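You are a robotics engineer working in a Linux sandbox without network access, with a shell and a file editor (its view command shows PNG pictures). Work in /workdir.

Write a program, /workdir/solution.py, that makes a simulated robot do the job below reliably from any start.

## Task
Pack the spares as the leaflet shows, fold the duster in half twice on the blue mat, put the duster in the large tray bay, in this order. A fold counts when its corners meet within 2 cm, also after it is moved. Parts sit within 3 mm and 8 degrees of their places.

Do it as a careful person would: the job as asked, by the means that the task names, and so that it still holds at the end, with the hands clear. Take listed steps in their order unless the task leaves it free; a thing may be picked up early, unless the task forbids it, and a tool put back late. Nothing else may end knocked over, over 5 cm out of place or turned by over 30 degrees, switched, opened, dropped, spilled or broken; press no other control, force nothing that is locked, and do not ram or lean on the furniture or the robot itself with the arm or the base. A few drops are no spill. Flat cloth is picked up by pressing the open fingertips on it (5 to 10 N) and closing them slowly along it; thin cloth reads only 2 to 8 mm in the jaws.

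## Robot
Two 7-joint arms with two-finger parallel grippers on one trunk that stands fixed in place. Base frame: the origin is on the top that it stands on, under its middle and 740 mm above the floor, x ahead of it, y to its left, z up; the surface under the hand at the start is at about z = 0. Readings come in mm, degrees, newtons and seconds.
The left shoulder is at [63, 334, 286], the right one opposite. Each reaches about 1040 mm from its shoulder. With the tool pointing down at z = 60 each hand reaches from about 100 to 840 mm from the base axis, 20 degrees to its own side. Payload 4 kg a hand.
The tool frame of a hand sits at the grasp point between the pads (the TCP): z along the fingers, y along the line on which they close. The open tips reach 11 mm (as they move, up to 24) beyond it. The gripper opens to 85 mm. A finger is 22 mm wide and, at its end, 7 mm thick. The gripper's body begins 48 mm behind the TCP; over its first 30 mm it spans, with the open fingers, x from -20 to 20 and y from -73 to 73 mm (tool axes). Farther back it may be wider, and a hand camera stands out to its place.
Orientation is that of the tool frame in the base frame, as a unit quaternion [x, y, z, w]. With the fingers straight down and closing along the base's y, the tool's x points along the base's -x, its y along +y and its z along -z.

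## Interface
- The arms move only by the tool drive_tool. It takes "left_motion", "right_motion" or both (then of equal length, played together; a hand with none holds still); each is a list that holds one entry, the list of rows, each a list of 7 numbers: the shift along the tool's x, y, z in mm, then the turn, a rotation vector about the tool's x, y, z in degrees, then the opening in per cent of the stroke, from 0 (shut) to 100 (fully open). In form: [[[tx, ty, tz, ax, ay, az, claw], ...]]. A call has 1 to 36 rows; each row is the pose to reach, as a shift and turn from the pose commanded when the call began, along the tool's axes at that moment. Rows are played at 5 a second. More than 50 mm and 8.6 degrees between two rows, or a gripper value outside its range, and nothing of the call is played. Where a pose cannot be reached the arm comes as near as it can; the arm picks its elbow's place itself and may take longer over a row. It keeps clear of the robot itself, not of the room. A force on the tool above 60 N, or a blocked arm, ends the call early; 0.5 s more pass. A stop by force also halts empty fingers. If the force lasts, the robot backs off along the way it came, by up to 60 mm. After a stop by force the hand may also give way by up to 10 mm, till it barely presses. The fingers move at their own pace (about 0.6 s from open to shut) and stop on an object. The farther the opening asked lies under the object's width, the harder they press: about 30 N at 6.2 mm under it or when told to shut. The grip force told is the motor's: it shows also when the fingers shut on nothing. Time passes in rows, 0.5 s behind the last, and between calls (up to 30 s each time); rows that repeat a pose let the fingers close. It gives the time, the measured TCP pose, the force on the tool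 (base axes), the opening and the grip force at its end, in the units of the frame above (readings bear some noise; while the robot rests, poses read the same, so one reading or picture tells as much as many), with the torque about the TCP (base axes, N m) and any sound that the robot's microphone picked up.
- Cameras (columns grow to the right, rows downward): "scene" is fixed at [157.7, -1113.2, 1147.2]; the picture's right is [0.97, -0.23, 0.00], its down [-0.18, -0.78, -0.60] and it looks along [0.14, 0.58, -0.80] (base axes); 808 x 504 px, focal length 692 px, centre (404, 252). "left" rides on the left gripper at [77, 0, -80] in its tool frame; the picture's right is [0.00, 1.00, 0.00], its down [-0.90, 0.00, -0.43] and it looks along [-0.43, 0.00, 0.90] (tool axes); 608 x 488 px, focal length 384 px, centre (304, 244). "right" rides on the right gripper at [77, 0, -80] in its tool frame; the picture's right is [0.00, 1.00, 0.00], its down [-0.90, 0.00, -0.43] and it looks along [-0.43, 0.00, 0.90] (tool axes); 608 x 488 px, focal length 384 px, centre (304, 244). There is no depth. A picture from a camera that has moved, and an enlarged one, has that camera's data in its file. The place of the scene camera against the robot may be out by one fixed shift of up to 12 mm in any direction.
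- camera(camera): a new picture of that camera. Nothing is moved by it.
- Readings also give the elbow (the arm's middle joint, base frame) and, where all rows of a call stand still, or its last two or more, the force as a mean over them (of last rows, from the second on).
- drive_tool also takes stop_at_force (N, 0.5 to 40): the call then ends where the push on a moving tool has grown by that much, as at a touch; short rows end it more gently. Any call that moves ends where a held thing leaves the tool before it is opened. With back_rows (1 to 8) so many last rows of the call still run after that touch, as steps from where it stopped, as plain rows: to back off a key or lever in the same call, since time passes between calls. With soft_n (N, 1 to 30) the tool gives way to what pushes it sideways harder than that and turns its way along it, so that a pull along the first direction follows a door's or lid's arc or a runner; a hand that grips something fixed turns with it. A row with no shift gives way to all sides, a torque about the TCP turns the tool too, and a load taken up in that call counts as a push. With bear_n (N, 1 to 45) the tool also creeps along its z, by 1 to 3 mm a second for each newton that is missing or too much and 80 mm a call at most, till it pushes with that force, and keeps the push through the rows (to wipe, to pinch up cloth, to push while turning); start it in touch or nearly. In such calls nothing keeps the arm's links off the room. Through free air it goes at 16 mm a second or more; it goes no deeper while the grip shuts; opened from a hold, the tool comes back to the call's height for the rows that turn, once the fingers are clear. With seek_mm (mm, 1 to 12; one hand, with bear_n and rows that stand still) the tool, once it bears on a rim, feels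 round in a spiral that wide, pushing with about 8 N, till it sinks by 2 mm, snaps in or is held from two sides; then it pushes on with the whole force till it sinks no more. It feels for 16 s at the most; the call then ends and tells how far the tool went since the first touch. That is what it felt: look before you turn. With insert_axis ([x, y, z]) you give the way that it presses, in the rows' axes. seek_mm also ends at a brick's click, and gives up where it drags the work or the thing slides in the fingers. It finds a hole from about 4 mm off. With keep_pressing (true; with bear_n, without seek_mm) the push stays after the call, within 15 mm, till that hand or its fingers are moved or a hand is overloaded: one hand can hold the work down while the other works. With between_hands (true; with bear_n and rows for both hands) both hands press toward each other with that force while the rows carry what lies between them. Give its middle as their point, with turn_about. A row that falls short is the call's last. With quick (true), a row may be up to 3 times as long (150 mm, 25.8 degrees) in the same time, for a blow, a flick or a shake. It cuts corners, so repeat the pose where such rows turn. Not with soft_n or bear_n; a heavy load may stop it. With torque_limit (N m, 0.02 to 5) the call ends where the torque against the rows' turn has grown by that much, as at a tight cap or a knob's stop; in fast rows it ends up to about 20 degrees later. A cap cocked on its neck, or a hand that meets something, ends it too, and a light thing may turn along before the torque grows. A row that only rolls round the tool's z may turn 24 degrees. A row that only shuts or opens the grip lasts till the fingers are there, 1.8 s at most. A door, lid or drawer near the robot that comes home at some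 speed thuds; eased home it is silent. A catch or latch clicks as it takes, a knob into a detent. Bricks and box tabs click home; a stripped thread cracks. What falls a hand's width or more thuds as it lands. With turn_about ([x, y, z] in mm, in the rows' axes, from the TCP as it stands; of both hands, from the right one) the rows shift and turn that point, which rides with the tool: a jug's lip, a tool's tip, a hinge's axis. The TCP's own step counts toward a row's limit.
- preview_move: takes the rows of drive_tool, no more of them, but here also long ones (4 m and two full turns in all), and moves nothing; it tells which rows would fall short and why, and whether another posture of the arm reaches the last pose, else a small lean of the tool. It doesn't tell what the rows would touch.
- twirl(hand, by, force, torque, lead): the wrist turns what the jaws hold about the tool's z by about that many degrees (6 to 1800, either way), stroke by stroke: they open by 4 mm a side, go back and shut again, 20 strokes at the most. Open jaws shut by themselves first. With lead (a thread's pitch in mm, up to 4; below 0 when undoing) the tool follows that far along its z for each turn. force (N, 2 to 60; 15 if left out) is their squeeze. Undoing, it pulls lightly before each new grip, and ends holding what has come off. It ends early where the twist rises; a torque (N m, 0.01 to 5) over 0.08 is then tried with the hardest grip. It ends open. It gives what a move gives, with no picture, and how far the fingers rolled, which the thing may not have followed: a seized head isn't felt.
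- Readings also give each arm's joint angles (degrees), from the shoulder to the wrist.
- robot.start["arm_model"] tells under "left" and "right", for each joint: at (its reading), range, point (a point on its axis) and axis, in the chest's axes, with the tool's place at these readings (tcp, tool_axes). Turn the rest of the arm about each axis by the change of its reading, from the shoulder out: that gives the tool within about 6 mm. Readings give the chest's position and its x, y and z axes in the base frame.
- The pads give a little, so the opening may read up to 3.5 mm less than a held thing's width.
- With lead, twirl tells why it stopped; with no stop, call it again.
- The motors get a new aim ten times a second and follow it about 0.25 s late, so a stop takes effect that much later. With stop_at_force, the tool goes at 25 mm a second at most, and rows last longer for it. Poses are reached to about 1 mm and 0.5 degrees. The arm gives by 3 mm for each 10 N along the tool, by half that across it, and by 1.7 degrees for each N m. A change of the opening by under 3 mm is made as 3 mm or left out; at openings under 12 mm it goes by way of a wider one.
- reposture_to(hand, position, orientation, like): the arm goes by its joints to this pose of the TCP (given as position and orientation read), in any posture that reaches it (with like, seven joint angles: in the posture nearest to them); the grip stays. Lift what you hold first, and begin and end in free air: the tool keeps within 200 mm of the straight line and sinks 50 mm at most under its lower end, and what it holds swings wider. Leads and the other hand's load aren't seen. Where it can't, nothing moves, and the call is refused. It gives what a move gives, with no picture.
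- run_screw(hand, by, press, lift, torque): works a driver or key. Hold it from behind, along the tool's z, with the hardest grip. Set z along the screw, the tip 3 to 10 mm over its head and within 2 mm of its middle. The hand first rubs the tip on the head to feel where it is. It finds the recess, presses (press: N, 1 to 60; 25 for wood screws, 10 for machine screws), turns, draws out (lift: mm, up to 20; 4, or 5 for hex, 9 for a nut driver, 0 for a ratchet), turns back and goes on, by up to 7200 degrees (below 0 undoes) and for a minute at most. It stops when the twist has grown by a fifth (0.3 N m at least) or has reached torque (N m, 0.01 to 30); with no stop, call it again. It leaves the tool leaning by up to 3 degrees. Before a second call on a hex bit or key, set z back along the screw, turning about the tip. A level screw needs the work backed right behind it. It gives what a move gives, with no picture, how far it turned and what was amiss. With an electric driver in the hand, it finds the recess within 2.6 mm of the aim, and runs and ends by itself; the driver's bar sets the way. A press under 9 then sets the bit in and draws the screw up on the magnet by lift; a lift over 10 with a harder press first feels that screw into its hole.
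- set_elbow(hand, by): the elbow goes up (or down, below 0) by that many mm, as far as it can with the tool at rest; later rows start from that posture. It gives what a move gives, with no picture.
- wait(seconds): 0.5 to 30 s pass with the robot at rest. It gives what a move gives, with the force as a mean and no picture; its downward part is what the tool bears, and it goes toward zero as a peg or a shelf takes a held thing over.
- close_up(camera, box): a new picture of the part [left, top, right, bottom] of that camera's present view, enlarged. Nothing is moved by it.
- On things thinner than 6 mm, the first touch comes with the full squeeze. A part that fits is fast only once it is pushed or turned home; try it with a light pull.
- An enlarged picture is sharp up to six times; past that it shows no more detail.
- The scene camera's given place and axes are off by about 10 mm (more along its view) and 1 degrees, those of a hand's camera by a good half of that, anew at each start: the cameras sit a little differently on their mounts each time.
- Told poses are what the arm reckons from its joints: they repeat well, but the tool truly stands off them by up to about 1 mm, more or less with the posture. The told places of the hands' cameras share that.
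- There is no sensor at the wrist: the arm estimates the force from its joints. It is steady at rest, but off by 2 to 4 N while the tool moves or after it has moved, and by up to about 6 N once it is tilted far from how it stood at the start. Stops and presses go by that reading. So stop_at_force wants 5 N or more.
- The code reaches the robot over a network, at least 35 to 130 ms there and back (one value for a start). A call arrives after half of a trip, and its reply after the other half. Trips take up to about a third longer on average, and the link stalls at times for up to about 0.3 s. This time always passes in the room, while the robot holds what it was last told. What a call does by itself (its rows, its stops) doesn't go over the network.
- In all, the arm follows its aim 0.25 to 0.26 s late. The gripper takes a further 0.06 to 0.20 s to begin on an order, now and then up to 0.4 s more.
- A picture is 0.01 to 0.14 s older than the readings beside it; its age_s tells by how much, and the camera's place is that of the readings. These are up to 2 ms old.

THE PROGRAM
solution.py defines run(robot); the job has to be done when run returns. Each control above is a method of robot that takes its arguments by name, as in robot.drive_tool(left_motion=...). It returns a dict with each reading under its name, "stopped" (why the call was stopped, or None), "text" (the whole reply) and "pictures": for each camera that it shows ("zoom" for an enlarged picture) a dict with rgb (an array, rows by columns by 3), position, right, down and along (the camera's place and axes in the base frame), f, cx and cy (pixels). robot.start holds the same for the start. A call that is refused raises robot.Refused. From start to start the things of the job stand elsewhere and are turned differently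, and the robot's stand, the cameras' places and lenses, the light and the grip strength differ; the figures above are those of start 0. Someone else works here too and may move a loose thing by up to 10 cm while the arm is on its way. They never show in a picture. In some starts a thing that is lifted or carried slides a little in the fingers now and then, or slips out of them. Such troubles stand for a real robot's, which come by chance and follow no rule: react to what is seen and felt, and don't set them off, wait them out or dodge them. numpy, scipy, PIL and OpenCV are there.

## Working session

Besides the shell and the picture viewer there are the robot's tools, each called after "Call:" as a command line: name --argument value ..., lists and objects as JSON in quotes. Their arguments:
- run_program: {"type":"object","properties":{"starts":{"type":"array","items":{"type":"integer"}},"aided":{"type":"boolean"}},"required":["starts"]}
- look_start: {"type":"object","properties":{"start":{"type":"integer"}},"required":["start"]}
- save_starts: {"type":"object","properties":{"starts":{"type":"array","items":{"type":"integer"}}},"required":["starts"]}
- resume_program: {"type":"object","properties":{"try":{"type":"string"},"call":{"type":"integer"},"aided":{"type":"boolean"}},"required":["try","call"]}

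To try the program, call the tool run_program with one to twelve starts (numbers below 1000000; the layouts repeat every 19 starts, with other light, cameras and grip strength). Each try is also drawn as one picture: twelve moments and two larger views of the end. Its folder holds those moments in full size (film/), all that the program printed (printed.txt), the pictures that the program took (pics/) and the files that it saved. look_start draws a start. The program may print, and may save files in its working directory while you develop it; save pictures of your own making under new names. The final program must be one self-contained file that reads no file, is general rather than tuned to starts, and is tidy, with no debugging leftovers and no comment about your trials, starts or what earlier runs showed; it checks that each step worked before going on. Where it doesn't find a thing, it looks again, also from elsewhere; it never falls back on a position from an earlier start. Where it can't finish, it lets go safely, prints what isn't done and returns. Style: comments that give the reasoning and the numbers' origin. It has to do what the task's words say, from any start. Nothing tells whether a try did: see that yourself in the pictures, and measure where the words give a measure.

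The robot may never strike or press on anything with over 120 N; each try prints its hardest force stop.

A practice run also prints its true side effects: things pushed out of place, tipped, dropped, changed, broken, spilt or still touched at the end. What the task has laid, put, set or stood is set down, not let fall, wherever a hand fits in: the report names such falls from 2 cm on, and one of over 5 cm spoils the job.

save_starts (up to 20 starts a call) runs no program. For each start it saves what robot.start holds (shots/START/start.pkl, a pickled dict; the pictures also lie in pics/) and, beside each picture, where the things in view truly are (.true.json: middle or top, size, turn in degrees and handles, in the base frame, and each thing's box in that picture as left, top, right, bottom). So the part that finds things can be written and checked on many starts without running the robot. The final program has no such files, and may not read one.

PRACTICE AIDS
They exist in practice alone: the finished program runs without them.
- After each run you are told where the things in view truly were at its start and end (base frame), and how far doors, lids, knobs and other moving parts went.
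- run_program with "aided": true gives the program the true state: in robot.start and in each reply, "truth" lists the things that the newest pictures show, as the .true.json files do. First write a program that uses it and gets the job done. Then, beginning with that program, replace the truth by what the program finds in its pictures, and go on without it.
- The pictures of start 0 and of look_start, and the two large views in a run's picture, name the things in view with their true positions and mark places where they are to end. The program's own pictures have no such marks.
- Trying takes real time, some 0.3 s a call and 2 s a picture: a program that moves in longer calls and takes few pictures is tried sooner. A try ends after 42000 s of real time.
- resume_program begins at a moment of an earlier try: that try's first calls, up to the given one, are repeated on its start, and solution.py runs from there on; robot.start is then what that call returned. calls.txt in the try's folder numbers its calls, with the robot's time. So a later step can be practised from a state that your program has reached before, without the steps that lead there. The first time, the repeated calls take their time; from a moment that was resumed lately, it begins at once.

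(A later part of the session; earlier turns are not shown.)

```bash
cd /workdir && python3 - <<'E'
import numpy as np, glob, re
from PIL import Image
from concurrent.futures import ThreadPoolExecutor
seen={}
for d in sorted(glob.glob('runs/*_start*')):
    n=int(re.search(r'start(\d+)',d).group(1))
    ps=sorted(glob.glob(d+'/pics/0[01]?_right.png'))
    ps=[p for p in ps if not p.endswith('000_right.png')]
    if len(ps)>=5: seen[n]=ps[:6]
def f(n):
    out=[]
    for p in seen[n][:3]:
        im=np.asarray(Image.open(p).convert('RGB'))
        out.append((im.min(axis=2)>252).mean())
    return n,np.round(out,2),seen[n][0]
with ThreadPoolExecutor(8) as ex:
    r=list(ex.map(f,seen))
r.sort(key=lambda t:-t[1].max())
print(len(r))
for x in r[:16]: print(*x)
E
cat dev/src/e_pack.py
```

```text
107
122 [0.22 0.27 0.38] runs/202_start122/pics/005_right.png
92 [0.11 0.14 0.21] runs/197_start92/pics/005_right.png
44 [0.07 0.06 0.12] runs/198_start44/pics/005_right.png
117 [0.   0.09 0.12] runs/201_start117/pics/005_right.png
66 [0.01 0.09 0.01] runs/199_start66/pics/005_right.png
90 [0.06 0.06 0.09] runs/197_start90/pics/005_right.png
105 [0.01 0.08 0.04] runs/200_start105/pics/005_right.png
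118 [0.01 0.   0.08] runs/201_start118/pics/005_right.png
69 [0.01 0.03 0.02] runs/195_start69/pics/005_right.png
48 [0.01 0.01 0.02] runs/198_start48/pics/005_right.png
81 [0.   0.01 0.02] runs/195_start81/pics/005_right.png
84 [0.   0.01 0.02] runs/195_start84/pics/005_right.png
102 [0.   0.01 0.02] runs/200_start102/pics/005_right.png
99 [0.01 0.   0.02] runs/200_start99/pics/005_right.png
20 [0.   0.   0.01] runs/175_start20/pics/005_right.png
22 [0.   0.   0.01] runs/175_start22/pics/005_right.png


# --------------------------------------------------------------------------- the spares

CARRY = 64.0   # height of a carried part's lowest point: the tallest thing on its way stands 50 high
# Places in the empty bay, clear of its label, where a fallen part is laid and then stood up.
LAY_AT, STAND_AT = (0.0, -115.0), (0.0, -15.0)


class Packer:
    """Puts the spares into their holders with the right hand."""

    def __init__(self, bench):
        self.bench, self.arms = bench, bench.arms
        self.loose = {}      # part -> (foot, turn of its label), while it is known to stand there
        self.last = {}       # part -> where it was last seen or held
        self.packed = []
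        self.misses = 0      # grips that have failed in a row

    def pack_all(self):
        """Pack what isn't packed yet, until a look at each part shows it in its holder."""
        for _ in range(3):
            for spare in (s for s in SPARES if s not in self.packed):
                # A part that fell upside down among the holders needs five rounds.
                if not any(self.pack(spare) for _ in range(12)):
                    raise Trouble(f"the {spare.name} could not be packed")
                self.packed.append(spare)
            if not (wrong := self.misplaced()):
                return
            self.packed = [s for s in SPARES if s not in wrong]
        raise Trouble(f"the {wrong[0].name} does not stay in its holder")

    def pack(self, spare):
        self.sight(spare)
        if spare not in self.loose:
            foot, turn, quality = self.at_seat(spare)
            if self.in_seat(spare, foot, turn, quality):
                return True
            if self.in_seat(spare, foot, None, quality):   # only turned: take it out and put it in again
                self.loose[spare] = foot, turn
            elif not self.recover(spare):
                return False
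        load = self.pick(spare)
        self.misses = self.misses + 1 if load is None else 0
        return load is not None and self.seat(spare, *load) and self.sits(spare)

    # ---- finding

    def lookouts(self):
        tray = self.bench.tray
        for u, v, yaw in ((190, 20, 180), (0, 0, 180), (200, -110, 180), (190, 120, 90), (330, 0, 180), (-60, 90, 180)):
            yield Pose.looking(tray(u, v), 400, tray.yaw + yaw, 8, gap=STROKE)

    def survey(self):
        """Look over the table round the tray, place by place, until all parts have been seen standing."""
        for pose in self.lookouts():
            view = self.bench.look("right", pose)
            for spare in (s for s in SPARES if s not in self.loose):
                spots = [at_height(view.hit(px.mean(axis=0), np.mean(spare.band)), 0) for px in view.spots(spare.colour)]
                fits = [view.part(spare, c, 8) for c in spots if np.any(abs(self.bench.tray.local(c)) > TRAY_HALF)]
                # The leaflet's drawings have the parts' colours too, but no wood round them.
                fits = [f for f in fits if f[2] > 0.55 and
                        view.plan(view.colour("wood"), Frame(f[0], 0), 0, spare.radius + 22, 2).mean() > 0.25]
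                if fits:
                    self.loose[spare] = max(fits, key=lambda f: f[2])[:2]
            if len(self.loose) == len(SPARES):
                break
        log("survey", {s.name[:6]: c[0][:2].round().tolist() for s, c in self.loose.items()})

    def refit(self, view, spare):
        """Refit the tray's frame on the empty holders in view, so that it is exact at this part's."""
        bench, z = self.bench, (TRAY_FLOOR + RING_TOP) / 2
        found = {s: view.hit(px, RING_TOP if s.boxy else z)
                 for _, s, px in bench.rings(view, 12, [s for s in SPARES if s not in self.packed])}
        anchors = sorted(found, key=lambda s: np.hypot(*np.subtract(s.seat, spare.seat)))
        for anchor in anchors:
            arms = [(found[s] - found[anchor], bench.tray(*s.seat) - bench.tray(*anchor.seat)) for s in anchors if s is not anchor]
            turns = [wrap(bearing(a) - bearing(b)) for a, b in arms if abs(np.hypot(*a[:2]) - np.hypot(*b[:2])) < 1.5]
            if turns or len(found) == 1:
                # One pair of holders gives the turn to a degree only, so the old turn counts as well.
                yaw = bench.tray.yaw + np.median(turns + [0.0])
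                log("  refit", anchor.name, (found[anchor] - bench.tray(*anchor.seat))[:2], np.array(turns))
                bench.tray = Frame(found[anchor] - Frame((0, 0), yaw)(*anchor.seat), yaw)
                return True
        return False

    def unmoved(self, view, spare):
        """Whether one of the packed parts next to this part's holder shows where it should."""
        nearest = sorted(self.packed, key=lambda s: np.hypot(*np.subtract(s.seat, spare.seat)))
        return any(self.sits(s, view) for s in nearest[:3])

    def sight(self, spare):
        """Measure the part's holder from right above it: the arm is then as it will be when it brings the part."""
        for _ in range(2):
            tray = self.bench.tray
            self.arms.lift(HOVER, "right")
            view = self.bench.look("right", Pose(tray(*spare.seat, HOVER), tray.yaw + 180))
            if self.refit(view, spare) or self.unmoved(view, spare):
                return
            log("  TRAY?", spare.name, show=True)
            self.bench.find_tray()

    def at_seat(self, spare, view=None):
        """Foot, turn and quality of the part by its holder; by default as seen from right above."""
        tray = self.bench.tray
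        view = view or self.bench.look("right", Pose(tray(*spare.seat, HOVER), tray.yaw + 180))
        return view.part(spare, tray(*spare.seat, TRAY_FLOOR), 8, seated=True)

    def in_seat(self, spare, foot, turn, quality):
        tray = self.bench.tray
        log("  in seat", spare.name, (foot - tray(*spare.seat))[:2], turn, round(quality, 2))
        # One that stands on the rim shows 6 mm off from here. A label may be 8 degrees off; the fuse pack
        # shows its turn badly in its white holder, but that leaves it no room to turn as much.
        return quality > 0.45 and np.linalg.norm(tray.local(foot) - spare.seat) < 3.2 and (
            turn is None or abs(wrap(turn - tray.yaw, 180)) < (20 if spare.boxy else 6.5))

    def sits(self, spare, view=None):
        return self.in_seat(spare, *self.at_seat(spare, view))

    def misplaced(self):
        """The parts that don't sit in their holders. With no holder empty, most of the parts tell where the tray is."""
        bench = self.bench
        for _ in range(2):
            bench.arms.lift(HOVER, "right")
            fits = {s: self.at_seat(s) for s in SPARES}
            feet = {s: foot for s, (foot, _, quality) in fits.items() if quality > 0.45}
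            if len(feet) > len(SPARES) / 2:
                yaw = bench.tray.yaw + np.median([wrap(bearing(feet[a] - feet[b]) - bearing(bench.tray(*a.seat) - bench.tray(*b.seat)))
                                                  for a in feet for b in feet if a.seat[0] > b.seat[0]])
                bench.tray = Frame(np.median([foot - Frame((0, 0), yaw)(*s.seat) for s, foot in feet.items()], axis=0), yaw)
                break
            bench.find_tray()
        wrong = [s for s in SPARES if not self.in_seat(s, *fits[s])]
        log(" MISPLACED", [s.name for s in wrong])
        return wrong

    def known(self, view, spare):
        """Mask of what may be mistaken for this part: its holder, the other parts, the bay's label."""
        tray, mask = self.bench.tray, np.zeros(view.light.shape, np.uint8)
        shapes = [(BAY_CENTRE, (94, 28), (TRAY_FLOOR,))]
        shapes += [(s.seat, np.array(s.size) + 11, (TRAY_FLOOR, RING_TOP)) for s in self.packed + [spare]]
        shapes += [(s.seat, np.array(s.size) + 3, (TRAY_FLOOR, TRAY_FLOOR + s.height)) for s in self.packed]
        shapes += [(tray.local(foot), np.array(s.size) + 4, (0, s.height)) for s, (foot, _) in self.loose.items()]
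        if spare.colour == "black":   # the fingers, and the shade in the small rings
            mask[285:] = 1
            shapes += [(s.seat, s.size, (RING_TOP,)) for s in SPARES if s.radius < 12]
        for place, size, band in shapes:
            cv2.fillConvexPoly(mask, view.outline(tray(*place), size, band, tray.yaw).astype(np.int32), 1)
        return mask > 0

    def track_down(self, spare):
        """Foot and rotation of a part that may have fallen, rolled or been moved."""
        bench, tray = self.bench, self.bench.tray
        yaw, tried = tray.yaw + 180, []

        def known(view):
            return self.known(view, spare)

        def floor(p):
            return TRAY_FLOOR * np.all(abs(tray.local(p)) < TRAY_HALF)

        def over(p, aside, slant, distance, gap):
            # The leaflet leans back from v = 200 on; below v = 215 the hand stays well clear of it.
            u, v = tray.local(p) + (-25, aside)
            return Pose.looking(tray(u, min(v, 215), 20), distance, yaw, slant, gap)

        first = [over(self.last[spare], 0, 15, 330, STROKE)] if spare in self.last else []
        for pose in first + list(self.lookouts()):
            view, guesses = bench.look("right", pose), []
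            for colour in {c for c, _, _ in spare.bands if c == spare.colour or np.mean(spare.colours == c) > 0.45}:
                for px in view.spots(colour):
                    seeds = np.concatenate([view.hit(px, z) for z in (10, 20, 30, 40)])
                    u, v = tray.local(seeds.mean(axis=0))
                    if u > -160 and v < 260:   # not the duster, nor the leaflet's drawings
                        foot, turn, quality = fit_pose(spare, [view], known, colour, seeds, floor(seeds.mean(axis=0)), 5, 400)
                        place = foot + turn.apply(spare.skin.mean(axis=0))
                        if quality > 0.25:
                            guesses.append((quality - np.hypot(*(place - self.last.get(spare, place))[:2]) / 500, place, colour, seeds))
            for _, place, colour, seeds in sorted(guesses, key=lambda g: -g[0])[:3]:
                if all(np.linalg.norm((place - p)[:2]) > 15 for p in tried):
                    tried.append(place)
                    # From three sides, each about 25 degrees off plumb, for its height and tilt.
                    views = [bench.look("right", over(place, aside, slant, 250, 0)) for aside, slant in ((100, 10), (0, 30), (-100, 10))]
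                    foot, turn, quality = fit_pose(spare, views, known, colour, seeds, floor(place))
                    log("  FOUND", spare.name, tray.local(foot), foot[2], "axis", (10 * turn.apply(UP) @ np.array([tray.u, tray.v, UP]).T).round(), quality, show=True)
                    # It has to rest on something, and not be a patch of the leaflet's white paper.
                    body = foot + turn.apply(spare.skin)
                    paper = views[1].plan(views[1].colour("plain"), Frame(body.mean(axis=0), 0), body[:, 2].mean(), 50, 2)
                    paper = paper[np.hypot(*np.mgrid[-25:26, -25:26]) > 17].mean()
                    log("   paper", paper, body[:, 2].min())
                    least = 0.2 if np.linalg.norm(tray.local(foot) - spare.seat) < 25 else 0.33   # its holder hides much of it
                    real = floor(place) or paper < 0.2 or (quality > 0.7 and not spare.boxy)
                    if quality > least and body[:, 2].min() < TRAY_RIM + 3 and real:
                        return foot, turn
        raise Trouble(f"the {spare.name} was not found")

    # ---- picking up

    def room(self, spare, place, yaw, gap, z):
        """How far the open fingers, with their tips at the height z, stay from what else stands there."""
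        tray = self.bench.tray
        x, y = np.meshgrid(np.linspace(-11, 11, 7), np.outer((-1, 1), (0, 0.5, 1)))

        def fingers(top):   # 22 wide; 7 thick at the tip and a millimetre more for each 4 above it
            return tray.local(Frame(place, yaw)(x.ravel(), (np.sign(y + 1e-9 * np.repeat((-1, 1), 3)[:, None]) * gap / 2
                                                           + y * (7 + (top - z) / 4)).ravel()))

        things = [(s.seat, s.radius + s.play + RING_WALL, RING_TOP) for s in SPARES]
        things += [(s.seat, s.radius, TRAY_FLOOR + s.height) for s in self.packed]
        things += [(tray.local(foot), s.radius, s.height) for s, (foot, _) in self.loose.items() if s is not spare]
        room = [np.linalg.norm(fingers(top) - c, axis=1).min() - r for c, r, top in things if top > z - 1]
        if z < TRAY_RIM + 1:
            p = fingers(TRAY_RIM)
            outside = np.max(abs(p) - TRAY_HALF, axis=1) + 1.5
            # The walls are 3 thick, and both fingers have to be on the same side of each.
            room += [max(d.min(), -d.max(), outside.min()) - 1.5 for d in (outside, p[:, 1] - DIVIDER)]
        return min(room + [8.0])

    @staticmethod
    def across(spare, turn, yaw):
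        """Width of the standing part between jaws at this yaw."""
        return spare.size[0] if spare.boxy and abs(wrap(turn - yaw, 180)) > 45 else spare.size[1]

    def grip_yaw(self, spare, foot, turn):
        """The yaw that leaves the open fingers most room. The camera stays on the side off the leaflet,
        and a label lies along the fingers' width if it can, as there is most room so at the holder."""
        tray = self.bench.tray
        yaws = tray.yaw + np.arange(30, 211, 10)
        if spare.boxy:
            yaws = [tray.yaw + 120 + wrap(turn + k - tray.yaw - 120, 180) for k in (0, 90)]
        return max(yaws, key=lambda yaw: self.room(spare, foot, yaw, self.across(spare, turn, yaw) + 12, foot[2] + spare.tips)
                   - (abs(yaw - tray.yaw - 180) / 60 if turn is None else abs(wrap(turn - yaw, 180)) / 20))

    def holds(self, width):
        return self.arms.gripping("right") and width - 6 < self.arms.width("right") < width + 4

    def squeeze(self, width):
        """Take a firm hold, but not the hardest: a weak gripper has to be asked for more. True if the part is held."""
        for under in (4, 8, 12):
            self.arms.jaws(2, right=width - under)
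            log("  gripped", self.arms.width("right"), self.arms.now["right_grip_force"])
            if self.arms.now["right_grip_force"] > 12:
                break
        return self.holds(width)

    def pick(self, spare):
        """Grip a standing part. Gives its width, its label's turn in the jaws and the TCP's height over its foot."""
        arms = self.arms
        foot, turn = self.loose.pop(spare)
        yaw = self.grip_yaw(spare, foot, turn)
        self.last[spare] = foot
        # Look from right above it, and again from half way down: it may have been moved meanwhile.
        for z, slack in ((HOVER, 8), (foot[2] + max(spare.height + 50, 100), 5)):
            view = self.bench.look("right", Pose(at_height(foot, z), yaw, gap=62))
            seen, turn, quality = view.part(spare, foot, 10, np.linalg.norm(self.bench.tray.local(foot) - spare.seat) < 4)
            log(" ", spare.name, "seen", seen - foot, turn, round(quality, 2), "yaw", round(yaw))
            if quality < 0.5 or np.linalg.norm(seen - foot) > slack:
                log("  MOVED", spare.name, z, quality, seen - foot, show=True)
                return None
            foot = seen
            if spare.boxy:
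                yaw += wrap(turn - yaw, 90)
        width = self.across(spare, turn, yaw)
        grip = Pose(foot + (spare.tips + tip_length(width)) * UP, yaw, gap=width + 12)
        arms.settle("right", grip.but(place=foot + (spare.height + 30) * UP))
        if arms.go(5.0, right=grip, stop_at_force=7):
            if self.squeeze(width):
                return width, None if turn is None else turn - yaw, grip.place[2] - foot[2]
            arms.jaws(right=width + 12)
        log("  MISSED", spare.name, arms.now["stopped"], show=True)
        return None

    # ---- putting in

    def carry(self, spare, width, *poses):
        """False if the part slips out on the way."""
        if not self.arms.go(25.0, right=list(poses)) and self.holds(width):
            log("  CARRY STOPPED", self.arms.now["stopped"], show=True)
            self.arms.lift(max(pose.place[2] for pose in poses), "right")
            self.arms.go(15.0, right=list(poses[-2:]))
        self.last[spare] = self.arms.aim["right"].place
        if not self.holds(width):
            log("  LOST", spare.name, self.bench.tray.local(self.last[spare]), show=True)
        return self.holds(width)

    def seat(self, spare, width, twist, stem):
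        arms, bench = self.arms, self.bench
        picked, (u, v), high = arms.aim["right"], spare.seat, stem + CARRY
        # By way of the empty bay, where a part that slips does no harm and is easily picked up again.
        if not self.carry(spare, width, picked.but(place=at_height(picked.place, max(high, picked.place[2] + 25))),
                          Pose(bench.tray(u - 15, 0, high), bench.tray.yaw + 180)):
            return False
        view = bench.look("right")
        rings = bench.rings(view, 8, [s for s in SPARES if s not in self.packed])
        if not any(np.linalg.norm(view.project(bench.tray(*s.seat, 12)) - px) < 10 for _, s, px in rings) and not self.unmoved(view, spare):
            log("  TRAY MOVED?", spare.name, show=True)
            self.sight(spare)
        tray = bench.tray
        # Jaws across the rows leave most room; a label has to lie along them, as in the leaflet.
        yaw = tray.yaw + (180 if twist is None else 135 + wrap(45 - twist, 180))
        above = Pose(tray(u, v, stem + RING_TOP + 8), yaw)
        if not self.carry(spare, width, arms.aim["right"].but(yaw=yaw), above.but(place=tray(u, v, high)), above):
            return False
        arms.settle("right", above)
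        log("  above", arms.measured("right").place - above.place, arms.measured("right").yaw - yaw)

        def on_rim():   # the rim is 16 mm over the floor; the part may have slid down a little in the jaws
            return arms.measured("right").place[2] - stem - TRAY_FLOOR > 10

        arms.touch("right", RING_TOP - TRAY_FLOOR + 11, 6)
        short = arms.measured("right").place[2] - stem - TRAY_FLOOR
        log("  down", spare.name, short, arms.force("right"), show=abs(short) > 2.5)
        if on_rim() and self.holds(width):
            arms.play({"right": [arms.aim["right"]] * 2}, bear_n=8, seek_mm=6)
            log("  seek", arms.measured("right").place[2] - stem - TRAY_FLOOR, show=True)
            if on_rim() and self.holds(width):   # it must have shifted in the jaws: grip it anew
                aside = Pose(tray(*STAND_AT, high), yaw)
                if self.carry(spare, width, above.but(place=tray(u, v, high)), aside):
                    self.set_down(spare, width, aside.but(place=tray(*STAND_AT, stem + TRAY_FLOOR)))
                return False
        arms.jaws(2, right=width + 7)
        arms.lift(HOVER, "right")
        return True

    def set_down(self, spare, width, pose):
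        """Lower the part until it is felt to rest, near `pose`; let go and draw back along the fingers."""
        arms = self.arms
        if self.carry(spare, width, pose.shifted(15 * UP)):
            arms.touch("right", arms.aim["right"].place[2] - pose.place[2] + 14, 6)
            log("  set down", arms.measured("right").place[2] - pose.place[2], show=True)
            arms.jaws(3, right=width + 14)
            there = arms.aim["right"]
            back = there.shifted(there.turn.apply(-45 * UP) + 10 * UP)
            arms.go(20.0, right=[back, back.but(place=at_height(back.place, 130))])
            arms.go(right=Pose(at_height(pose.place, HOVER), pose.yaw))

    # ---- a part that isn't standing where it stood

    def recover(self, spare):
        """Find the part anew. True if it stands upright; if not, it is brought one step nearer to that."""
        tray = self.bench.tray
        foot, turn = self.track_down(spare)
        axis = turn.apply(UP)
        body = foot + turn.apply(spare.skin)
        if spare.two_headed:
            # The spool may stand on either end. Of the fuse pack only the label tells the top; while that
            # is out of sight any side will do for it, as long as all quarter turns go the same way.
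            up = tray.v if abs(axis[2]) < 0.9 else -UP if spare.boxy else UP
            if axis @ up < 0:
                foot, turn, axis = foot + spare.height * axis, turn * Rotation.from_euler("x", 180, degrees=True), -axis
        top = at_height(body.mean(axis=0), body[:, 2].max())
        upright = self.bench.look("right", Pose(at_height(top, HOVER), tray.yaw + 180)).printed(top) if spare.boxy else axis[2] > 0.9
        self.last[spare] = middle = body.mean(axis=0)
        if upright:
            floors = (TRAY_FLOOR, RING_TOP) if np.all(abs(tray.local(middle)) < TRAY_HALF) else (0.0,)
            near = at_height(middle, min(floors, key=lambda z: abs(z - body[:, 2].min())))
            near, label, quality = self.bench.look("right", Pose(at_height(near, HOVER), tray.yaw + 180)).part(spare, near, 8)
            if quality > 0.5 and self.misses < 2:
                self.loose[spare] = near, label
                return True
        # The way that its top end points, or will point after a quarter turn.
        way = bearing(axis) if abs(axis[2]) < 0.9 else bearing(turn.apply([1, 0, 0])) if spare.boxy else tray.yaw + 90
        u, v = tray.local(middle) - LAY_AT
        ready = abs(u) < 65 and -25 < v < 120 and abs(wrap(way - tray.yaw - 90, 360 if abs(axis[2]) < 0.9 else 90)) < 35
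        if ready and abs(axis[2]) > 0.9:
            way = tray.yaw + 90 + wrap(way - tray.yaw - 90, 90)
        self.turn_over(spare, foot, turn, way, ready and not upright and axis[2] < 0.5)
        return False

    def turn_over(self, spare, foot, turn, way, tip):
        """Take the part across its axis and lay it in the bay with `way` toward the holders; or, if it
        lies so already, `tip` it up by a quarter turn: the fingers lean 20 degrees one way to take it
        and 70 the other way to stand it, which keeps both the camera and the wrist off the tray."""
        arms, tray = self.arms, self.bench.tray
        axis, body = turn.apply(UP), foot + turn.apply(spare.skin)
        if tip:   # it rests on the bay's floor, which is known better than the pictures give its height
            foot, body = (p + (TRAY_FLOOR - body[:, 2].min()) * UP for p in (foot, body))
        plans = []
        for along in (0,) if tip else (0, -5, 5, -10, 10):
            at = foot + (spare.tips + along) * axis
            for askew in (0,) if tip or spare.boxy else (0, -20, 20) if abs(axis[2]) < 0.9 else range(-90, 90, 30):
                yaw = 135 + wrap(way + askew + 180 - 135, 360 if tip else 180)
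                x, y = Frame(at, yaw).local(body).T
                y = y[abs(x) < 12]
                place = at + heading(yaw + 90) * (y.max() + y.min()) / 2
                for z in (max(at[2] - 4, body[:, 2].min() + 5.5), RING_TOP + 1.5, TRAY_RIM + 1.5):
                    # Room for the fingers comes first, then a hold below the part's widest place.
                    merit = min(self.room(spare, place, yaw, np.ptp(y) + 6, z), 3) - abs(z - at[2] + 4) / 3
                    plans.append((merit - abs(along) / 8 - abs(askew) / 40 - 9 * (z < at[2] - 5), at_height(place, z), yaw, askew))
        plans.sort(key=lambda plan: -plan[0])
        merit, tips, yaw, askew = plans[0 if tip else self.misses]   # another hold, if the best one keeps failing
        if (merit < -4 or self.misses > 2) and not tip and body[:, 2].min() < TRAY_FLOOR + 4:
            self.misses = 0
            return self.rake(spare, body, way)
        x, y = Frame(tips, yaw - askew).local(body).T
        width = np.ptp(y[abs(x) < 9])
        gap = width + 6 + abs(askew) / 3 + np.clip(2 * self.room(spare, tips, yaw, width + 8, tips[2]), 0, 8)
        grip = Pose.of_tips(tips, yaw, -20 * tip * heading(way), gap)
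        log("  TIP" if tip else "  LAY", spare.name, merit, tray.local(tips), tips[2], yaw, width, gap, show=True)
        arms.go(right=grip.but(place=at_height(grip.place, HOVER)))
        arms.settle("right", grip.but(place=at_height(grip.place, 85)))
        if not arms.go(5.0, right=grip, stop_at_force=6):
            log("  blocked", arms.measured("right").place[2] - grip.place[2], show=True)
            arms.go(right=arms.aim["right"].shifted(1.5 * UP))
        if not self.squeeze(width):
            arms.jaws(right=gap)
            self.misses += 1
            return
        held, self.misses = arms.aim["right"], 0
        if tip:
            end = Pose.of_tips(tray(*STAND_AT), tray.yaw + 270, 70 * tray.v, held.gap)
        else:
            end = Pose(tray(*LAY_AT), yaw + wrap(tray.yaw + 90 - way - askew + yaw - 135) + 135 - yaw, gap=held.gap)
        swing = end.turn * held.turn.inv()
        end.place[2] = TRAY_FLOOR - swing.apply(body - held.place)[:, 2].min()
        high = held.place[2] + CARRY - body[:, 2].min()
        if self.carry(spare, width, held.but(place=at_height(held.place, high)), end.but(place=at_height(end.place, high))):
            self.set_down(spare, width, end)

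    def rake(self, spare, body, way):
        """No finger fits beside the lying part: press on it and draw it along its axis, to where there is most room."""
        arms, yaw = self.arms, 135 + wrap(way - 135, 180)
        top = Pose.of_tips(at_height(body.mean(axis=0), body[:, 2].max()), yaw, 0 * UP, 0.0)
        shift = max((35 * heading(way + k) for k in (0, 180, 30, 150, 210, 330)), key=lambda d: sum(
            self.room(spare, top.place + t * d, yaw, gap, TRAY_FLOOR) for t in (0.5, 1, 1.5) for gap in (0, spare.size[1] + 6)))
        log("  RAKE", spare.name, shift, show=True)
        arms.go(right=[top.but(place=at_height(top.place, HOVER)), top.shifted(35 * UP)])
        if arms.touch("right", 41):
            arms.go(4.0, right=arms.aim["right"].shifted(shift), bear_n=4)
        arms.lift(HOVER, "right")
```

```bash
cd /workdir && grep -B8 "felt left" runs/202_start130/log.txt runs/202_start128/log.txt | cut -c15-330; grep -B6 "felt" runs/201_start115/log.txt | cut -c1-300; sed -n 60,188p dev/src/c_move.py
```

```text
130/log.txt-[171]   turned 35 -93,152,25 -99,161,23 -104,153,5 -111,156,4 |28
130/log.txt-[177]   smoothed -93,152,25 -99,161,23 -104,153,5 -111,156,4 |28
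130/log.txt-[181]   smoothed -93,152,25 -99,161,23 -104,153,5 -111,156,4 |28
130/log.txt-[183]   corner 1 [-108.7  158.2] [-103.5  161.2] [-107.8  154.7] -98,158,17 -101,165,14 -110,156,6 -111,156,4 |19
130/log.txt-[188]   drawn [-10.  -1.] -107,158,18 -108,165,14 -110,156,6 -111,156,4 |15
130/log.txt-[190]   corner 1 [-108.7  158.2] [-110.2  159.7] [-110.2  165.2] -107,158,18 -108,165,14 -110,156,6 -111,156,4 |15
130/log.txt-[190]  APART left 5.53 9.1 -107,158,18 -108,165,14 -110,156,6 -111,156,4 |15
130/log.txt-[190]  MATCH True
130/log.txt:[194]   felt left 4 [-103.2  151.9] 0 0 -107,158,18 -108,165,14 -110,156,6 -111,156,4 |15

128/log.txt-[116]   turned 35 -104,134,23 -129,145,10 -88,163,5 -95,155,5 |45
128/log.txt-[122]   smoothed -104,134,23 -129,145,10 -88,163,5 -95,155,5 |45
128/log.txt-[126]   smoothed -104,134,23 -129,145,10 -88,163,5 -95,155,5 |45
128/log.txt-[128]   corner 1 [-97.6 159.9] [-116.2  146. ] [-86.1 161.7] -110,140,12 -133,144,8 -88,163,6 -95,155,5 |49
128/log.txt-[133]   drawn [11.4 12.2] -99,151,16 -131,146,8 -86,166,5 -95,155,5 |49
128/log.txt-[135]   corner 1 [-97.6 159.9] [-96.9 154.4] [-130.9  144. ] -99,151,16 -131,146,8 -86,166,5 -95,155,5 |49
128/log.txt-[135]  APART left 6.69 34.72 -99,151,16 -131,146,8 -86,166,5 -95,155,5 |49
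128/log.txt-[135]  MATCH False
128/log.txt:[139]   felt left 4 [-91.4 153.5] 0.1 0.1 -99,151,16 -131,146,8 -86,166,5 -95,155,5 |49
[203]   corner 1 [-103.9  160.2] [-127.6  160.5] [-128.9  160.6] -112,160,27 -111,161,4 -100,158,6 -102,156,4 |25
[208]   drawn [19.9  0. ] -93,166,23 -107,166,4 -97,159,8 -102,156,4 |24
[210]   corner 1 [-103.9  160.2] [-106.4  166.3] [-104.4  168.2] -93,166,23 -107,166,4 -97,159,8 -102,156,4 |24
[215]   drawn [-2.6 -5.6] -102,160,25 -106,167,4 -98,158,8 -102,156,4 |23
[217]   corner 1 [-103.9  160.2] [-113.5  164. ] [-114.4  163.7] -102,160,25 -106,167,4 -98,158,8 -102,156,4 |23
[217]  APART left 8.16 11.35 -102,160,25 -106,167,4 -98,158,8 -102,156,4 |23
[222]   felt [-101.   156.7] -0.1 0 -102,160,25 -106,167,4 -98,158,8 -102,156,4 |23
    return max(int(np.ceil(max(np.linalg.norm(a.place - b.place) / step, (abs(a.yaw - b.yaw) + np.linalg.norm(a.lean - b.lean)) / turn, 1)))
               for a, b in legs)


class Arms:
    """Absolute moves on top of drive_tool, whose rows count from the pose last commanded."""

    def __init__(self, robot):
        self.robot, self.now = robot, robot.start
        self.aim, self.unsure = {}, set()
        for hand in HANDS:
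            self.aim[hand] = Pose(self.now[hand + "_position"], 0.0, gap=min(self.width(hand), STROKE))
            self.aim[hand] = self.measured(hand)

    def measured(self, hand, near=None):
        turn = Rotation.from_quat(self.now[hand + "_orientation"])
        axis = turn.apply(UP)
        lean = unit(at_height(axis, 0)) * np.degrees(np.arccos(np.clip(-axis[2], -1, 1)))
        yaw = bearing((Rotation.from_rotvec(np.cross(UP, lean), degrees=True) * turn).apply([-1, 0, 0]))
        near = self.aim[hand].yaw if near is None else near
        return self.aim[hand].but(place=self.now[hand + "_position"], yaw=near + wrap(yaw - near), lean=lean)

    def width(self, hand):
        return self.now[hand + "_gripper_width"]

    def gripping(self, hand):
        return self.width(hand) > 0.45 and self.now[hand + "_grip_force"] > 2.5   # one layer of cloth reads 0.5 mm or more

    def force(self, hand):
        return np.array(self.now[hand + "_contact_force"], float)

    def motions(self, rows):
        """{hand: [Pose, ...]} as the robot takes it: along the tool's axes, from the pose last commanded."""
        motions = {}
        for hand, poses in rows.items():
            back = self.aim[hand].turn.inv()
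            motions[hand + "_motion"] = [[
                [*back.apply(p.place - self.aim[hand].place).tolist(),
                 *(back * p.turn).as_rotvec(degrees=True).tolist(),
                 float(np.clip((p.gap or 0) / STROKE * 100, 0, 100))] for p in poses]]
        return motions

    def can(self, rows):
        """Whether the arms could pass through {hand: [Pose, ...]}, by the robot's own reckoning."""
        # The way there is split in two, so that a turn by over 180 degrees can be told from one the other way round.
        motions = self.motions({hand: [self.aim[hand].toward(poses[0], 0.5), *poses] for hand, poses in rows.items()})
        for (steps,) in motions.values():
            for before, row in zip(steps, steps[1:]):
                turn = np.array(row[3:6])
                row[3:6] = min(turn, turn - 360 * unit(turn), key=lambda t: np.linalg.norm(t - before[3:6])).tolist()
        return "fall short" not in self.robot.preview_move(**motions)["text"]

    def play(self, rows, **options):
        """Drive through {hand: [Pose, ...]}. True if every row was played and reached."""
        for first in range(0, len(next(iter(rows.values()))), 36):
            chunk = {hand: poses[first:first + 36] for hand, poses in rows.items()}
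            self.now = self.robot.drive_tool(**self.motions(chunk), **options)
            done = not self.now["stopped"]
            for hand, poses in chunk.items():
                self.aim[hand] = poses[-1]
                there = self.measured(hand)
                off = np.linalg.norm(there.place - poses[-1].place)
                twist = np.degrees((there.turn.inv() * poses[-1].turn).magnitude())
                loaded = np.linalg.norm(self.force(hand)) > 5
                # After a stop or a press the robot's aim is only roughly known, and a loaded arm gives:
                # take the reading for it, and once more when the hand is next in free air.
                if self.now["stopped"] or "bear_n" in options or off > 8 or twist > 3:
                    self.aim[hand] = there
                    self.unsure.add(hand)
                    done = done and ("bear_n" in options or (off < 15 and twist < 5))
                elif not loaded and (hand in self.unsure or off > 2.5 or twist > 1):
                    self.aim[hand] = there
                    self.unsure.discard(hand)
            if not done:
                return False
        return True

    def go(self, step=45.0, ease=None, **ways):
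        """Straight lines through the waypoints given as left= and right=, `step` mm a row. Other
        keywords go to drive_tool. A waypoint without a gap keeps the jaws as they are."""
        options = {k: ways.pop(k) for k in list(ways) if k not in HANDS}
        ways = {hand: way if isinstance(way, list) else [way] for hand, way in ways.items()}
        rows = {hand: [self.aim[hand]] for hand in ways}
        for goals in zip(*ways.values()):
            legs = {}
            for hand, goal in zip(ways, goals):
                start = rows[hand][-1]
                legs[hand] = start, goal.but(gap=start.gap if goal.gap is None else goal.gap).eased(hand, ease)
            count = row_count(legs.values(), step, 6.5)
            for k in range(1, count + 1):
                # A row may turn by 8.6 degrees. Where the easing sets in suddenly, one has to be split.
                row = {hand: (rows[hand][-1], a.toward(b, k / count).eased(hand, ease)) for hand, (a, b) in legs.items()}
                parts = row_count(row.values(), 49.0, 8.2)
                for hand, (a, b) in row.items():
                    rows[hand] += [a.toward(b, j / parts) for j in range(1, parts + 1)]
        return self.play({hand: r[1:] for hand, r in rows.items()}, **options)

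    def reposture(self, hand, pose, joints):
        """Go there by the joints, into the posture nearest to these angles, if the robot finds a way."""
        try:
            self.now = self.robot.reposture_to(hand=hand, position=pose.place.tolist(),
                                               orientation=pose.turn.as_quat().tolist(), like=joints)
        except self.robot.Refused:
            return
        self.aim[hand] = self.measured(hand, pose.yaw)

    def settle(self, hand, pose):
        """Go there and take out what the joints' friction leaves over, about a millimetre."""
        self.go(30.0, **{hand: pose})
        for _ in range(2):
            there = self.measured(hand)
            if np.linalg.norm((there.place - pose.place)[:2]) < 0.4:
                break
            self.aim[hand] = there
            self.go(**{hand: pose})

    def jaws(self, steps=1, **gaps):
        self.play({hand: [self.aim[hand].but(gap=self.aim[hand].gap + (gap - self.aim[hand].gap) * k / steps)
                          for k in range(1, steps + 1)] for hand, gap in gaps.items()})

    def lift(self, z, *hands, step=30.0):
        """Straight up to that height, for those of the hands that are lower."""
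        ways = {h: self.aim[h].but(place=at_height(self.aim[h].place, z)) for h in hands if self.aim[h].place[2] < z}
        return self.go(step, **ways) if ways else True

    def touch(self, hand, depth, force=5.0):
        """Sink by `depth` at most, until something is felt. True if it was."""
        self.go(3.0, stop_at_force=force, **{hand: self.aim[hand].shifted(-depth * UP)})
        return "force" in (self.now["stopped"] or "")
```

```bash
cd /workdir && awk '{ for(i=1;i<=NF;i++) ; print }' runs/202_start130/calls.txt | grep -n " 19[0-4]\.[0-9]" | cut -c1-330 | head -12; grep -v "^\[" runs/202_start130/log.txt | head; ls runs/202_start130; sed -n 1,58p dev/src/c_move.py
```

```text
82:82 191.1 s drive_tool
83:83 192.5 s drive_tool
bench.pkl
calls.txt
film
film.png
joints.txt
log.txt
pics
printed.txt
solution.py


# --------------------------------------------------------------------------- motion

def tip_length(gap):
    """How far the fingertips stand beyond the TCP: the linkage draws them back as the jaws open."""
    return float(np.interp(gap, (0, 20, 45, 60, STROKE), (24, 24, 21.5, 18, 11)))


class Pose:
    """A TCP pose. At yaw 0 the jaws close along the base's y, and the camera is always on the side
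    yaw + 180. `lean` is a level vector: where the fingers point, and by how many degrees off plumb.
    The wrists can turn from yaw -30 to 300, so yaws are never wrapped. An `exact` pose is known to be in reach."""

    def __init__(self, place, yaw, lean=np.zeros(3), gap=None, exact=False):
        self.place, self.yaw, self.lean = np.array(place, float), yaw, np.array(lean, float)
        self.gap, self.exact = gap, exact

    @property
    def turn(self):
        tip = Rotation.from_rotvec(np.cross(self.lean, UP), degrees=True)
        return tip * Rotation.from_euler("z", self.yaw, degrees=True) * Rotation.from_quat([0, 1, 0, 0])

    def but(self, **changes):
        return Pose(**{**vars(self), **changes})

    def shifted(self, d):
        return self.but(place=self.place + d)

    def toward(self, other, t):
        mix = [a + t * (b - a) for a, b in zip((self.place, self.yaw, self.lean), (other.place, other.yaw, other.lean))]
        return Pose(*mix, other.gap, other.exact)

    def eased(self, hand, way=None):
        """Near its own foot the arm can't hold the tool plumb, as the elbow folds only so far. Lean the
        fingers toward `way` (by default toward the foot) until the wrist is far enough out."""
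        way = unit(at_height(SHOULDER[hand] - self.place, 0)) if way is None else way
        for extra in np.arange(0, 45, 0.5):
            pose = self.but(lean=self.lean + extra * way)
            if self.exact or np.linalg.norm(pose.place - pose.turn.apply(WRIST * UP) - SHOULDER[hand]) >= FOLDED_ARM:
                break
        return pose

    @staticmethod
    def of_tips(tips, yaw, lean, gap):
        """The pose that has the middle between the fingertips at `tips`."""
        pose = Pose(tips, yaw, lean, gap)
        return pose.shifted(-pose.turn.apply(tip_length(gap) * UP))

    @staticmethod
    def looking(target, distance, yaw, slant=0.0, gap=0.0):
        """The pose whose camera looks at `target`, `slant` degrees off straight down."""
        pose = Pose(target, yaw, (CAMERA_TILT - slant) * heading(yaw + 180), gap)
        axis = np.array([-np.sin(np.radians(CAMERA_TILT)), 0, np.cos(np.radians(CAMERA_TILT))])
        return pose.shifted(-pose.turn.apply(distance * axis + CAMERA_AT))


def row_count(legs, step, turn):
```

```bash
cd /workdir && tail -70 runs/202_start130/calls.txt | head -36; tail -75 runs/202_start130/joints.txt | head -45 | cut -c1-200; cat dev/harness.py | head -70
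```

```text
185 427.7 s drive_tool
186 428.9 s drive_tool
187 429.0 s camera
188 433.0 s drive_tool
189 433.1 s camera
190 434.0 s drive_tool
191 434.8 s drive_tool
192 435.6 s drive_tool
193 435.7 s camera
194 437.1 s drive_tool
195 437.2 s camera
196 438.8 s drive_tool
197 457.3 s reposture_to
198 457.6 s preview_move
199 462.0 s drive_tool
200 464.6 s drive_tool
201 469.1 s drive_tool
202 471.8 s drive_tool
203 474.4 s drive_tool
204 474.5 s camera
205 476.1 s drive_tool
206 480.4 s drive_tool
207 480.5 s camera
208 485.2 s drive_tool
209 486.8 s drive_tool
210 487.9 s drive_tool
211 488.1 s camera
212 488.3 s preview_move
213 489.9 s drive_tool
214 493.9 s drive_tool
215 495.6 s drive_tool
216 499.4 s drive_tool
217 499.5 s camera
218 503.7 s drive_tool
219 503.8 s camera
220 508.7 s drive_tool
157 144 -23 128 : 100 25 26 115 -7 46 -116 | 420 -470 329 : -9 11 14 91 -2 79 -21
160 308 -199 85 : 52 50 -26 76 26 56 52 | 420 -470 329 : -9 10 14 91 -2 79 -21
161 308 -199 27 : 53 55 -24 78 28 50 50 | 420 -470 329 : -9 10 14 91 -2 79 -21
162 300 -192 20 : 53 55 -24 80 28 48 49 | 420 -470 329 : -9 10 14 91 -2 79 -21
163 284 -175 29 : 51 56 -27 77 25 56 52 | 420 -470 329 : -9 10 14 91 -2 79 -21
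164 283 -173 28 : 51 56 -27 77 24 56 52 | 420 -470 329 : -9 10 14 91 -2 79 -21
167 268 -158 66 : 51 51 -28 80 23 59 52 | 420 -470 329 : -9 10 14 91 -2 79 -21
168 148 -38 38 : 140 56 63 144 48 -28 -15 | 420 -470 329 : -9 10 14 91 -2 79 -21
169 148 -38 38 : 140 56 63 144 48 -28 -15 | 420 -470 329 : -9 10 14 91 -2 79 -21
170 112 -2 98 : 139 31 64 138 124 -21 -76 | 420 -470 329 : -9 10 14 91 -2 79 -21
172 220 110 330 : 136 31 123 108 154 -90 -144 | 420 -470 329 : -9 10 14 91 -2 79 -21
175 182 -75 57 : 98 51 49 98 137 -67 -77 | 420 -470 329 : -9 10 14 91 -2 79 -21
176 153 -47 45 : 108 45 50 115 131 -48 -73 | 420 -470 329 : -9 10 14 91 -2 79 -21
177 154 -47 90 : 111 40 55 114 138 -53 -78 | 420 -470 329 : -9 10 14 91 -2 79 -21
179 208 -50 58 : 95 50 49 101 138 -66 -73 | 420 -470 329 : -9 10 14 91 -2 79 -21
180 179 -21 45 : 104 44 50 119 131 -46 -67 | 420 -470 329 : -9 10 14 91 -2 79 -21
181 179 -21 90 : 108 39 56 117 137 -52 -72 | 420 -469 329 : -9 10 14 91 -2 79 -21
182 159 -22 112 : 122 42 70 116 136 -58 -175 | 420 -470 329 : -9 10 14 91 -2 79 -21
185 164 -22 55 : 102 36 39 122 140 -36 -84 | 420 -470 329 : -9 10 14 91 -2 79 -21
186 155 -16 56 : 102 35 39 123 139 -34 -82 | 420 -470 329 : -9 10 14 91 -2 79 -21
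187 155 -15 101 : 107 30 46 121 147 -42 -89 | 420 -469 329 : -9 10 14 91 -2 79 -21
189 149 -20 117 : 126 42 73 118 135 -58 -176 | 420 -470 329 : -9 10 14 91 -2 79 -21
191 149 -20 117 : 126 42 73 118 135 -58 -176 | 420 -470 329 : -9 10 14 91 -2 79 -21
192 149 -20 117 : 126 42 73 118 135 -58 -176 | 420 -470 329 : -9 10 14 91 -2 79 -21
193 149 -20 117 : 126 42 73 118 135 -58 -176 | 420 -470 329 : -9 10 14 91 -2 79 -21
195 130 -17 235 : 150 46 112 119 133 -72 -159 | 420 -470 328 : -9 11 14 91 -2 79 -21
197 220 110 330 : 135 32 123 108 154 -90 -143 | 420 -469 329 : -9 10 14 91 -2 79 -21
198 220 110 329 : 50 -5 -3 107 -0 78 -8 | 420 -470 329 : -9 10 14 91 -2 79 -21
200 220 110 329 : 50 -5 -3 107 -0 78 -8 | 185 -99 76 : 71 21 15 139 -20 21 -174
201 220 110 330 : 50 -5 -3 107 -0 78 -8 | 184 -99 15 : 62 33 3 142 -40 6 -155
202 220 110 329 : 50 -5 -3 107 -0 78 -8 | 167 -80 28 : 62 31 2 141 -42 9 -155
203 220 110 329 : 50 -5 -3 107 -0 78 -8 | 166 -80 31 : 51 31 -7 142 -49 7 -144
204 220 110 329 : 50 -5 -3 107 -0 78 -8 | 165 -79 34 : 54 30 -3 141 -48 10 -145
206 220 110 329 : 50 -5 -3 107 -0 78 -8 | 178 -95 62 : 42 26 -2 141 -48 21 -151
207 220 110 329 : 50 -5 -3 107 -0 78 -8 | 209 -310 83 : 3 25 23 141 -28 42 -109
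209 220 110 329 : 50 -5 -3 107 -0 78 -8 | 335 -474 36 : -16 39 21 118 -23 43 -81
210 220 110 329 : 50 -5 -3 107 -0 78 -8 | 335 -474 36 : -16 38 21 118 -23 43 -81
211 220 110 329 : 50 -5 -3 107 -0 78 -8 | 334 -473 120 : -12 28 26 115 -17 56 -87
214 220 110 329 : 50 -5 -3 107 -0 78 -8 | 316 -455 59 : -11 26 19 136 -22 21 -86
215 220 110 329 : 50 -5 -3 107 -0 78 -8 | 340 -480 59 : -12 28 21 130 -23 25 -84
216 220 110 329 : 50 -5 -3 107 -0 78 -8 | 440 -381 103 : 12 28 27 116 -18 40 -109
217 220 110 329 : 50 -5 -3 107 -0 78 -8 | 267 -405 236 : 16 -17 18 135 18 53 -52
219 220 110 329 : 50 -5 -3 107 -0 78 -8 | 290 -386 130 : 20 8 48 142 -23 33 91
221 220 110 330 : 50 -5 -3 107 -0 78 -8 | 376 -495 135 : -1 49 61 98 -40 88 15
223 220 110 329 : 50 -5 -3 107 -0 78 -8 | 306 -355 29 : 19 33 33 144 -66 19 74


# --------------------------------------------------------------------------- practice log
import pickle
_S = dict(calls=0, bench=None, truth=None, order=None, last="")
np.set_printoptions(precision=1, suppress=True, linewidth=170)


def _corners(ordered=True):
    t, b = _S["truth"], _S["bench"]
    if not t or "own_corners" not in t or b.mat is None:
        return ""
    C = np.array(t["own_corners"])
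    C = C[_S["order"]] if ordered and _S["order"] else C
    return " ".join(",".join(str(int(round(x))) for x in c) for c in np.c_[b.mat.local(C), C[:, 2]]) + f" |{max(np.linalg.norm(p - q) for p in C for q in C):.0f}"


def log(*w, show=False, snap=0, once=0):
    b = _S["bench"]
    if snap:
        if _S["truth"] and w[0].strip() in ("taken", "turned", "gate", "opened", "evened", "drawn", "felt"):
            b.robot.camera(camera="scene")
        w = (*w, _corners())
    s = " ".join(f"{x:.2f}".rstrip("0").rstrip(".") if isinstance(x, (float, np.floating)) else str(x) for x in w)
    if once and s == _S["last"]:
        return
    _S["last"] = s
    with open("log.txt", "a") as f:
        f.write(f"[{_S['calls']}] {s}\n")
    if b and b.tray is not None:
        pickle.dump(dict(mount=b.mount, white=b.white, tray=(b.tray.centre, b.tray.yaw), mat=b.mat and (b.mat.centre, b.mat.yaw)), open("bench.pkl", "wb"))


class _Counted:
    def __init__(s, r):
        s._r = r

    def __getattr__(s, k):
        a = getattr(s._r, k)
        if not callable(a) or k == "Refused":
            return a

        def f(**y):
            _S["calls"] += 1
            r = a(**y)
            if k == "camera":
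                _S["truth"] = next((t for t in r.get("truth", []) if t["name"] == "duster"), _S["truth"])
            if k == "preview_move" and "fall short" in r["text"]:
                log("  ?? cannot", r["text"][r["text"].index("fall short"):][:160].replace("\n", " "))
            if "left_joint angles" in r:
                with open("joints.txt", "a") as fj:
                    fj.write(f"{_S['calls']} " + " | ".join(" ".join(f"{x:.0f}" for x in r[h + "_position"]) + " : " + " ".join(f"{x:.0f}" for x in r[h + "_joint angles"]) for h in HANDS) + "\n")
            if k == "drive_tool":
                note = [r["stopped"][:150]] if r["stopped"] and "as was asked" not in r["stopped"] else []
                note += [f"{h} F {np.array(r[h + '_contact_force'])}" for h in HANDS if np.linalg.norm(r[h + "_contact_force"]) > 14]
                if note:
                    log("  !!", *note)
            return r
        return f


_init, _view_of, _fold_once = Bench.__init__, Folder.view_of, Folder.fold_once


def _new_init(s, robot):
    _init(s, _Counted(robot))
    _S["bench"] = s


def _new_view_of(s, *a):
```

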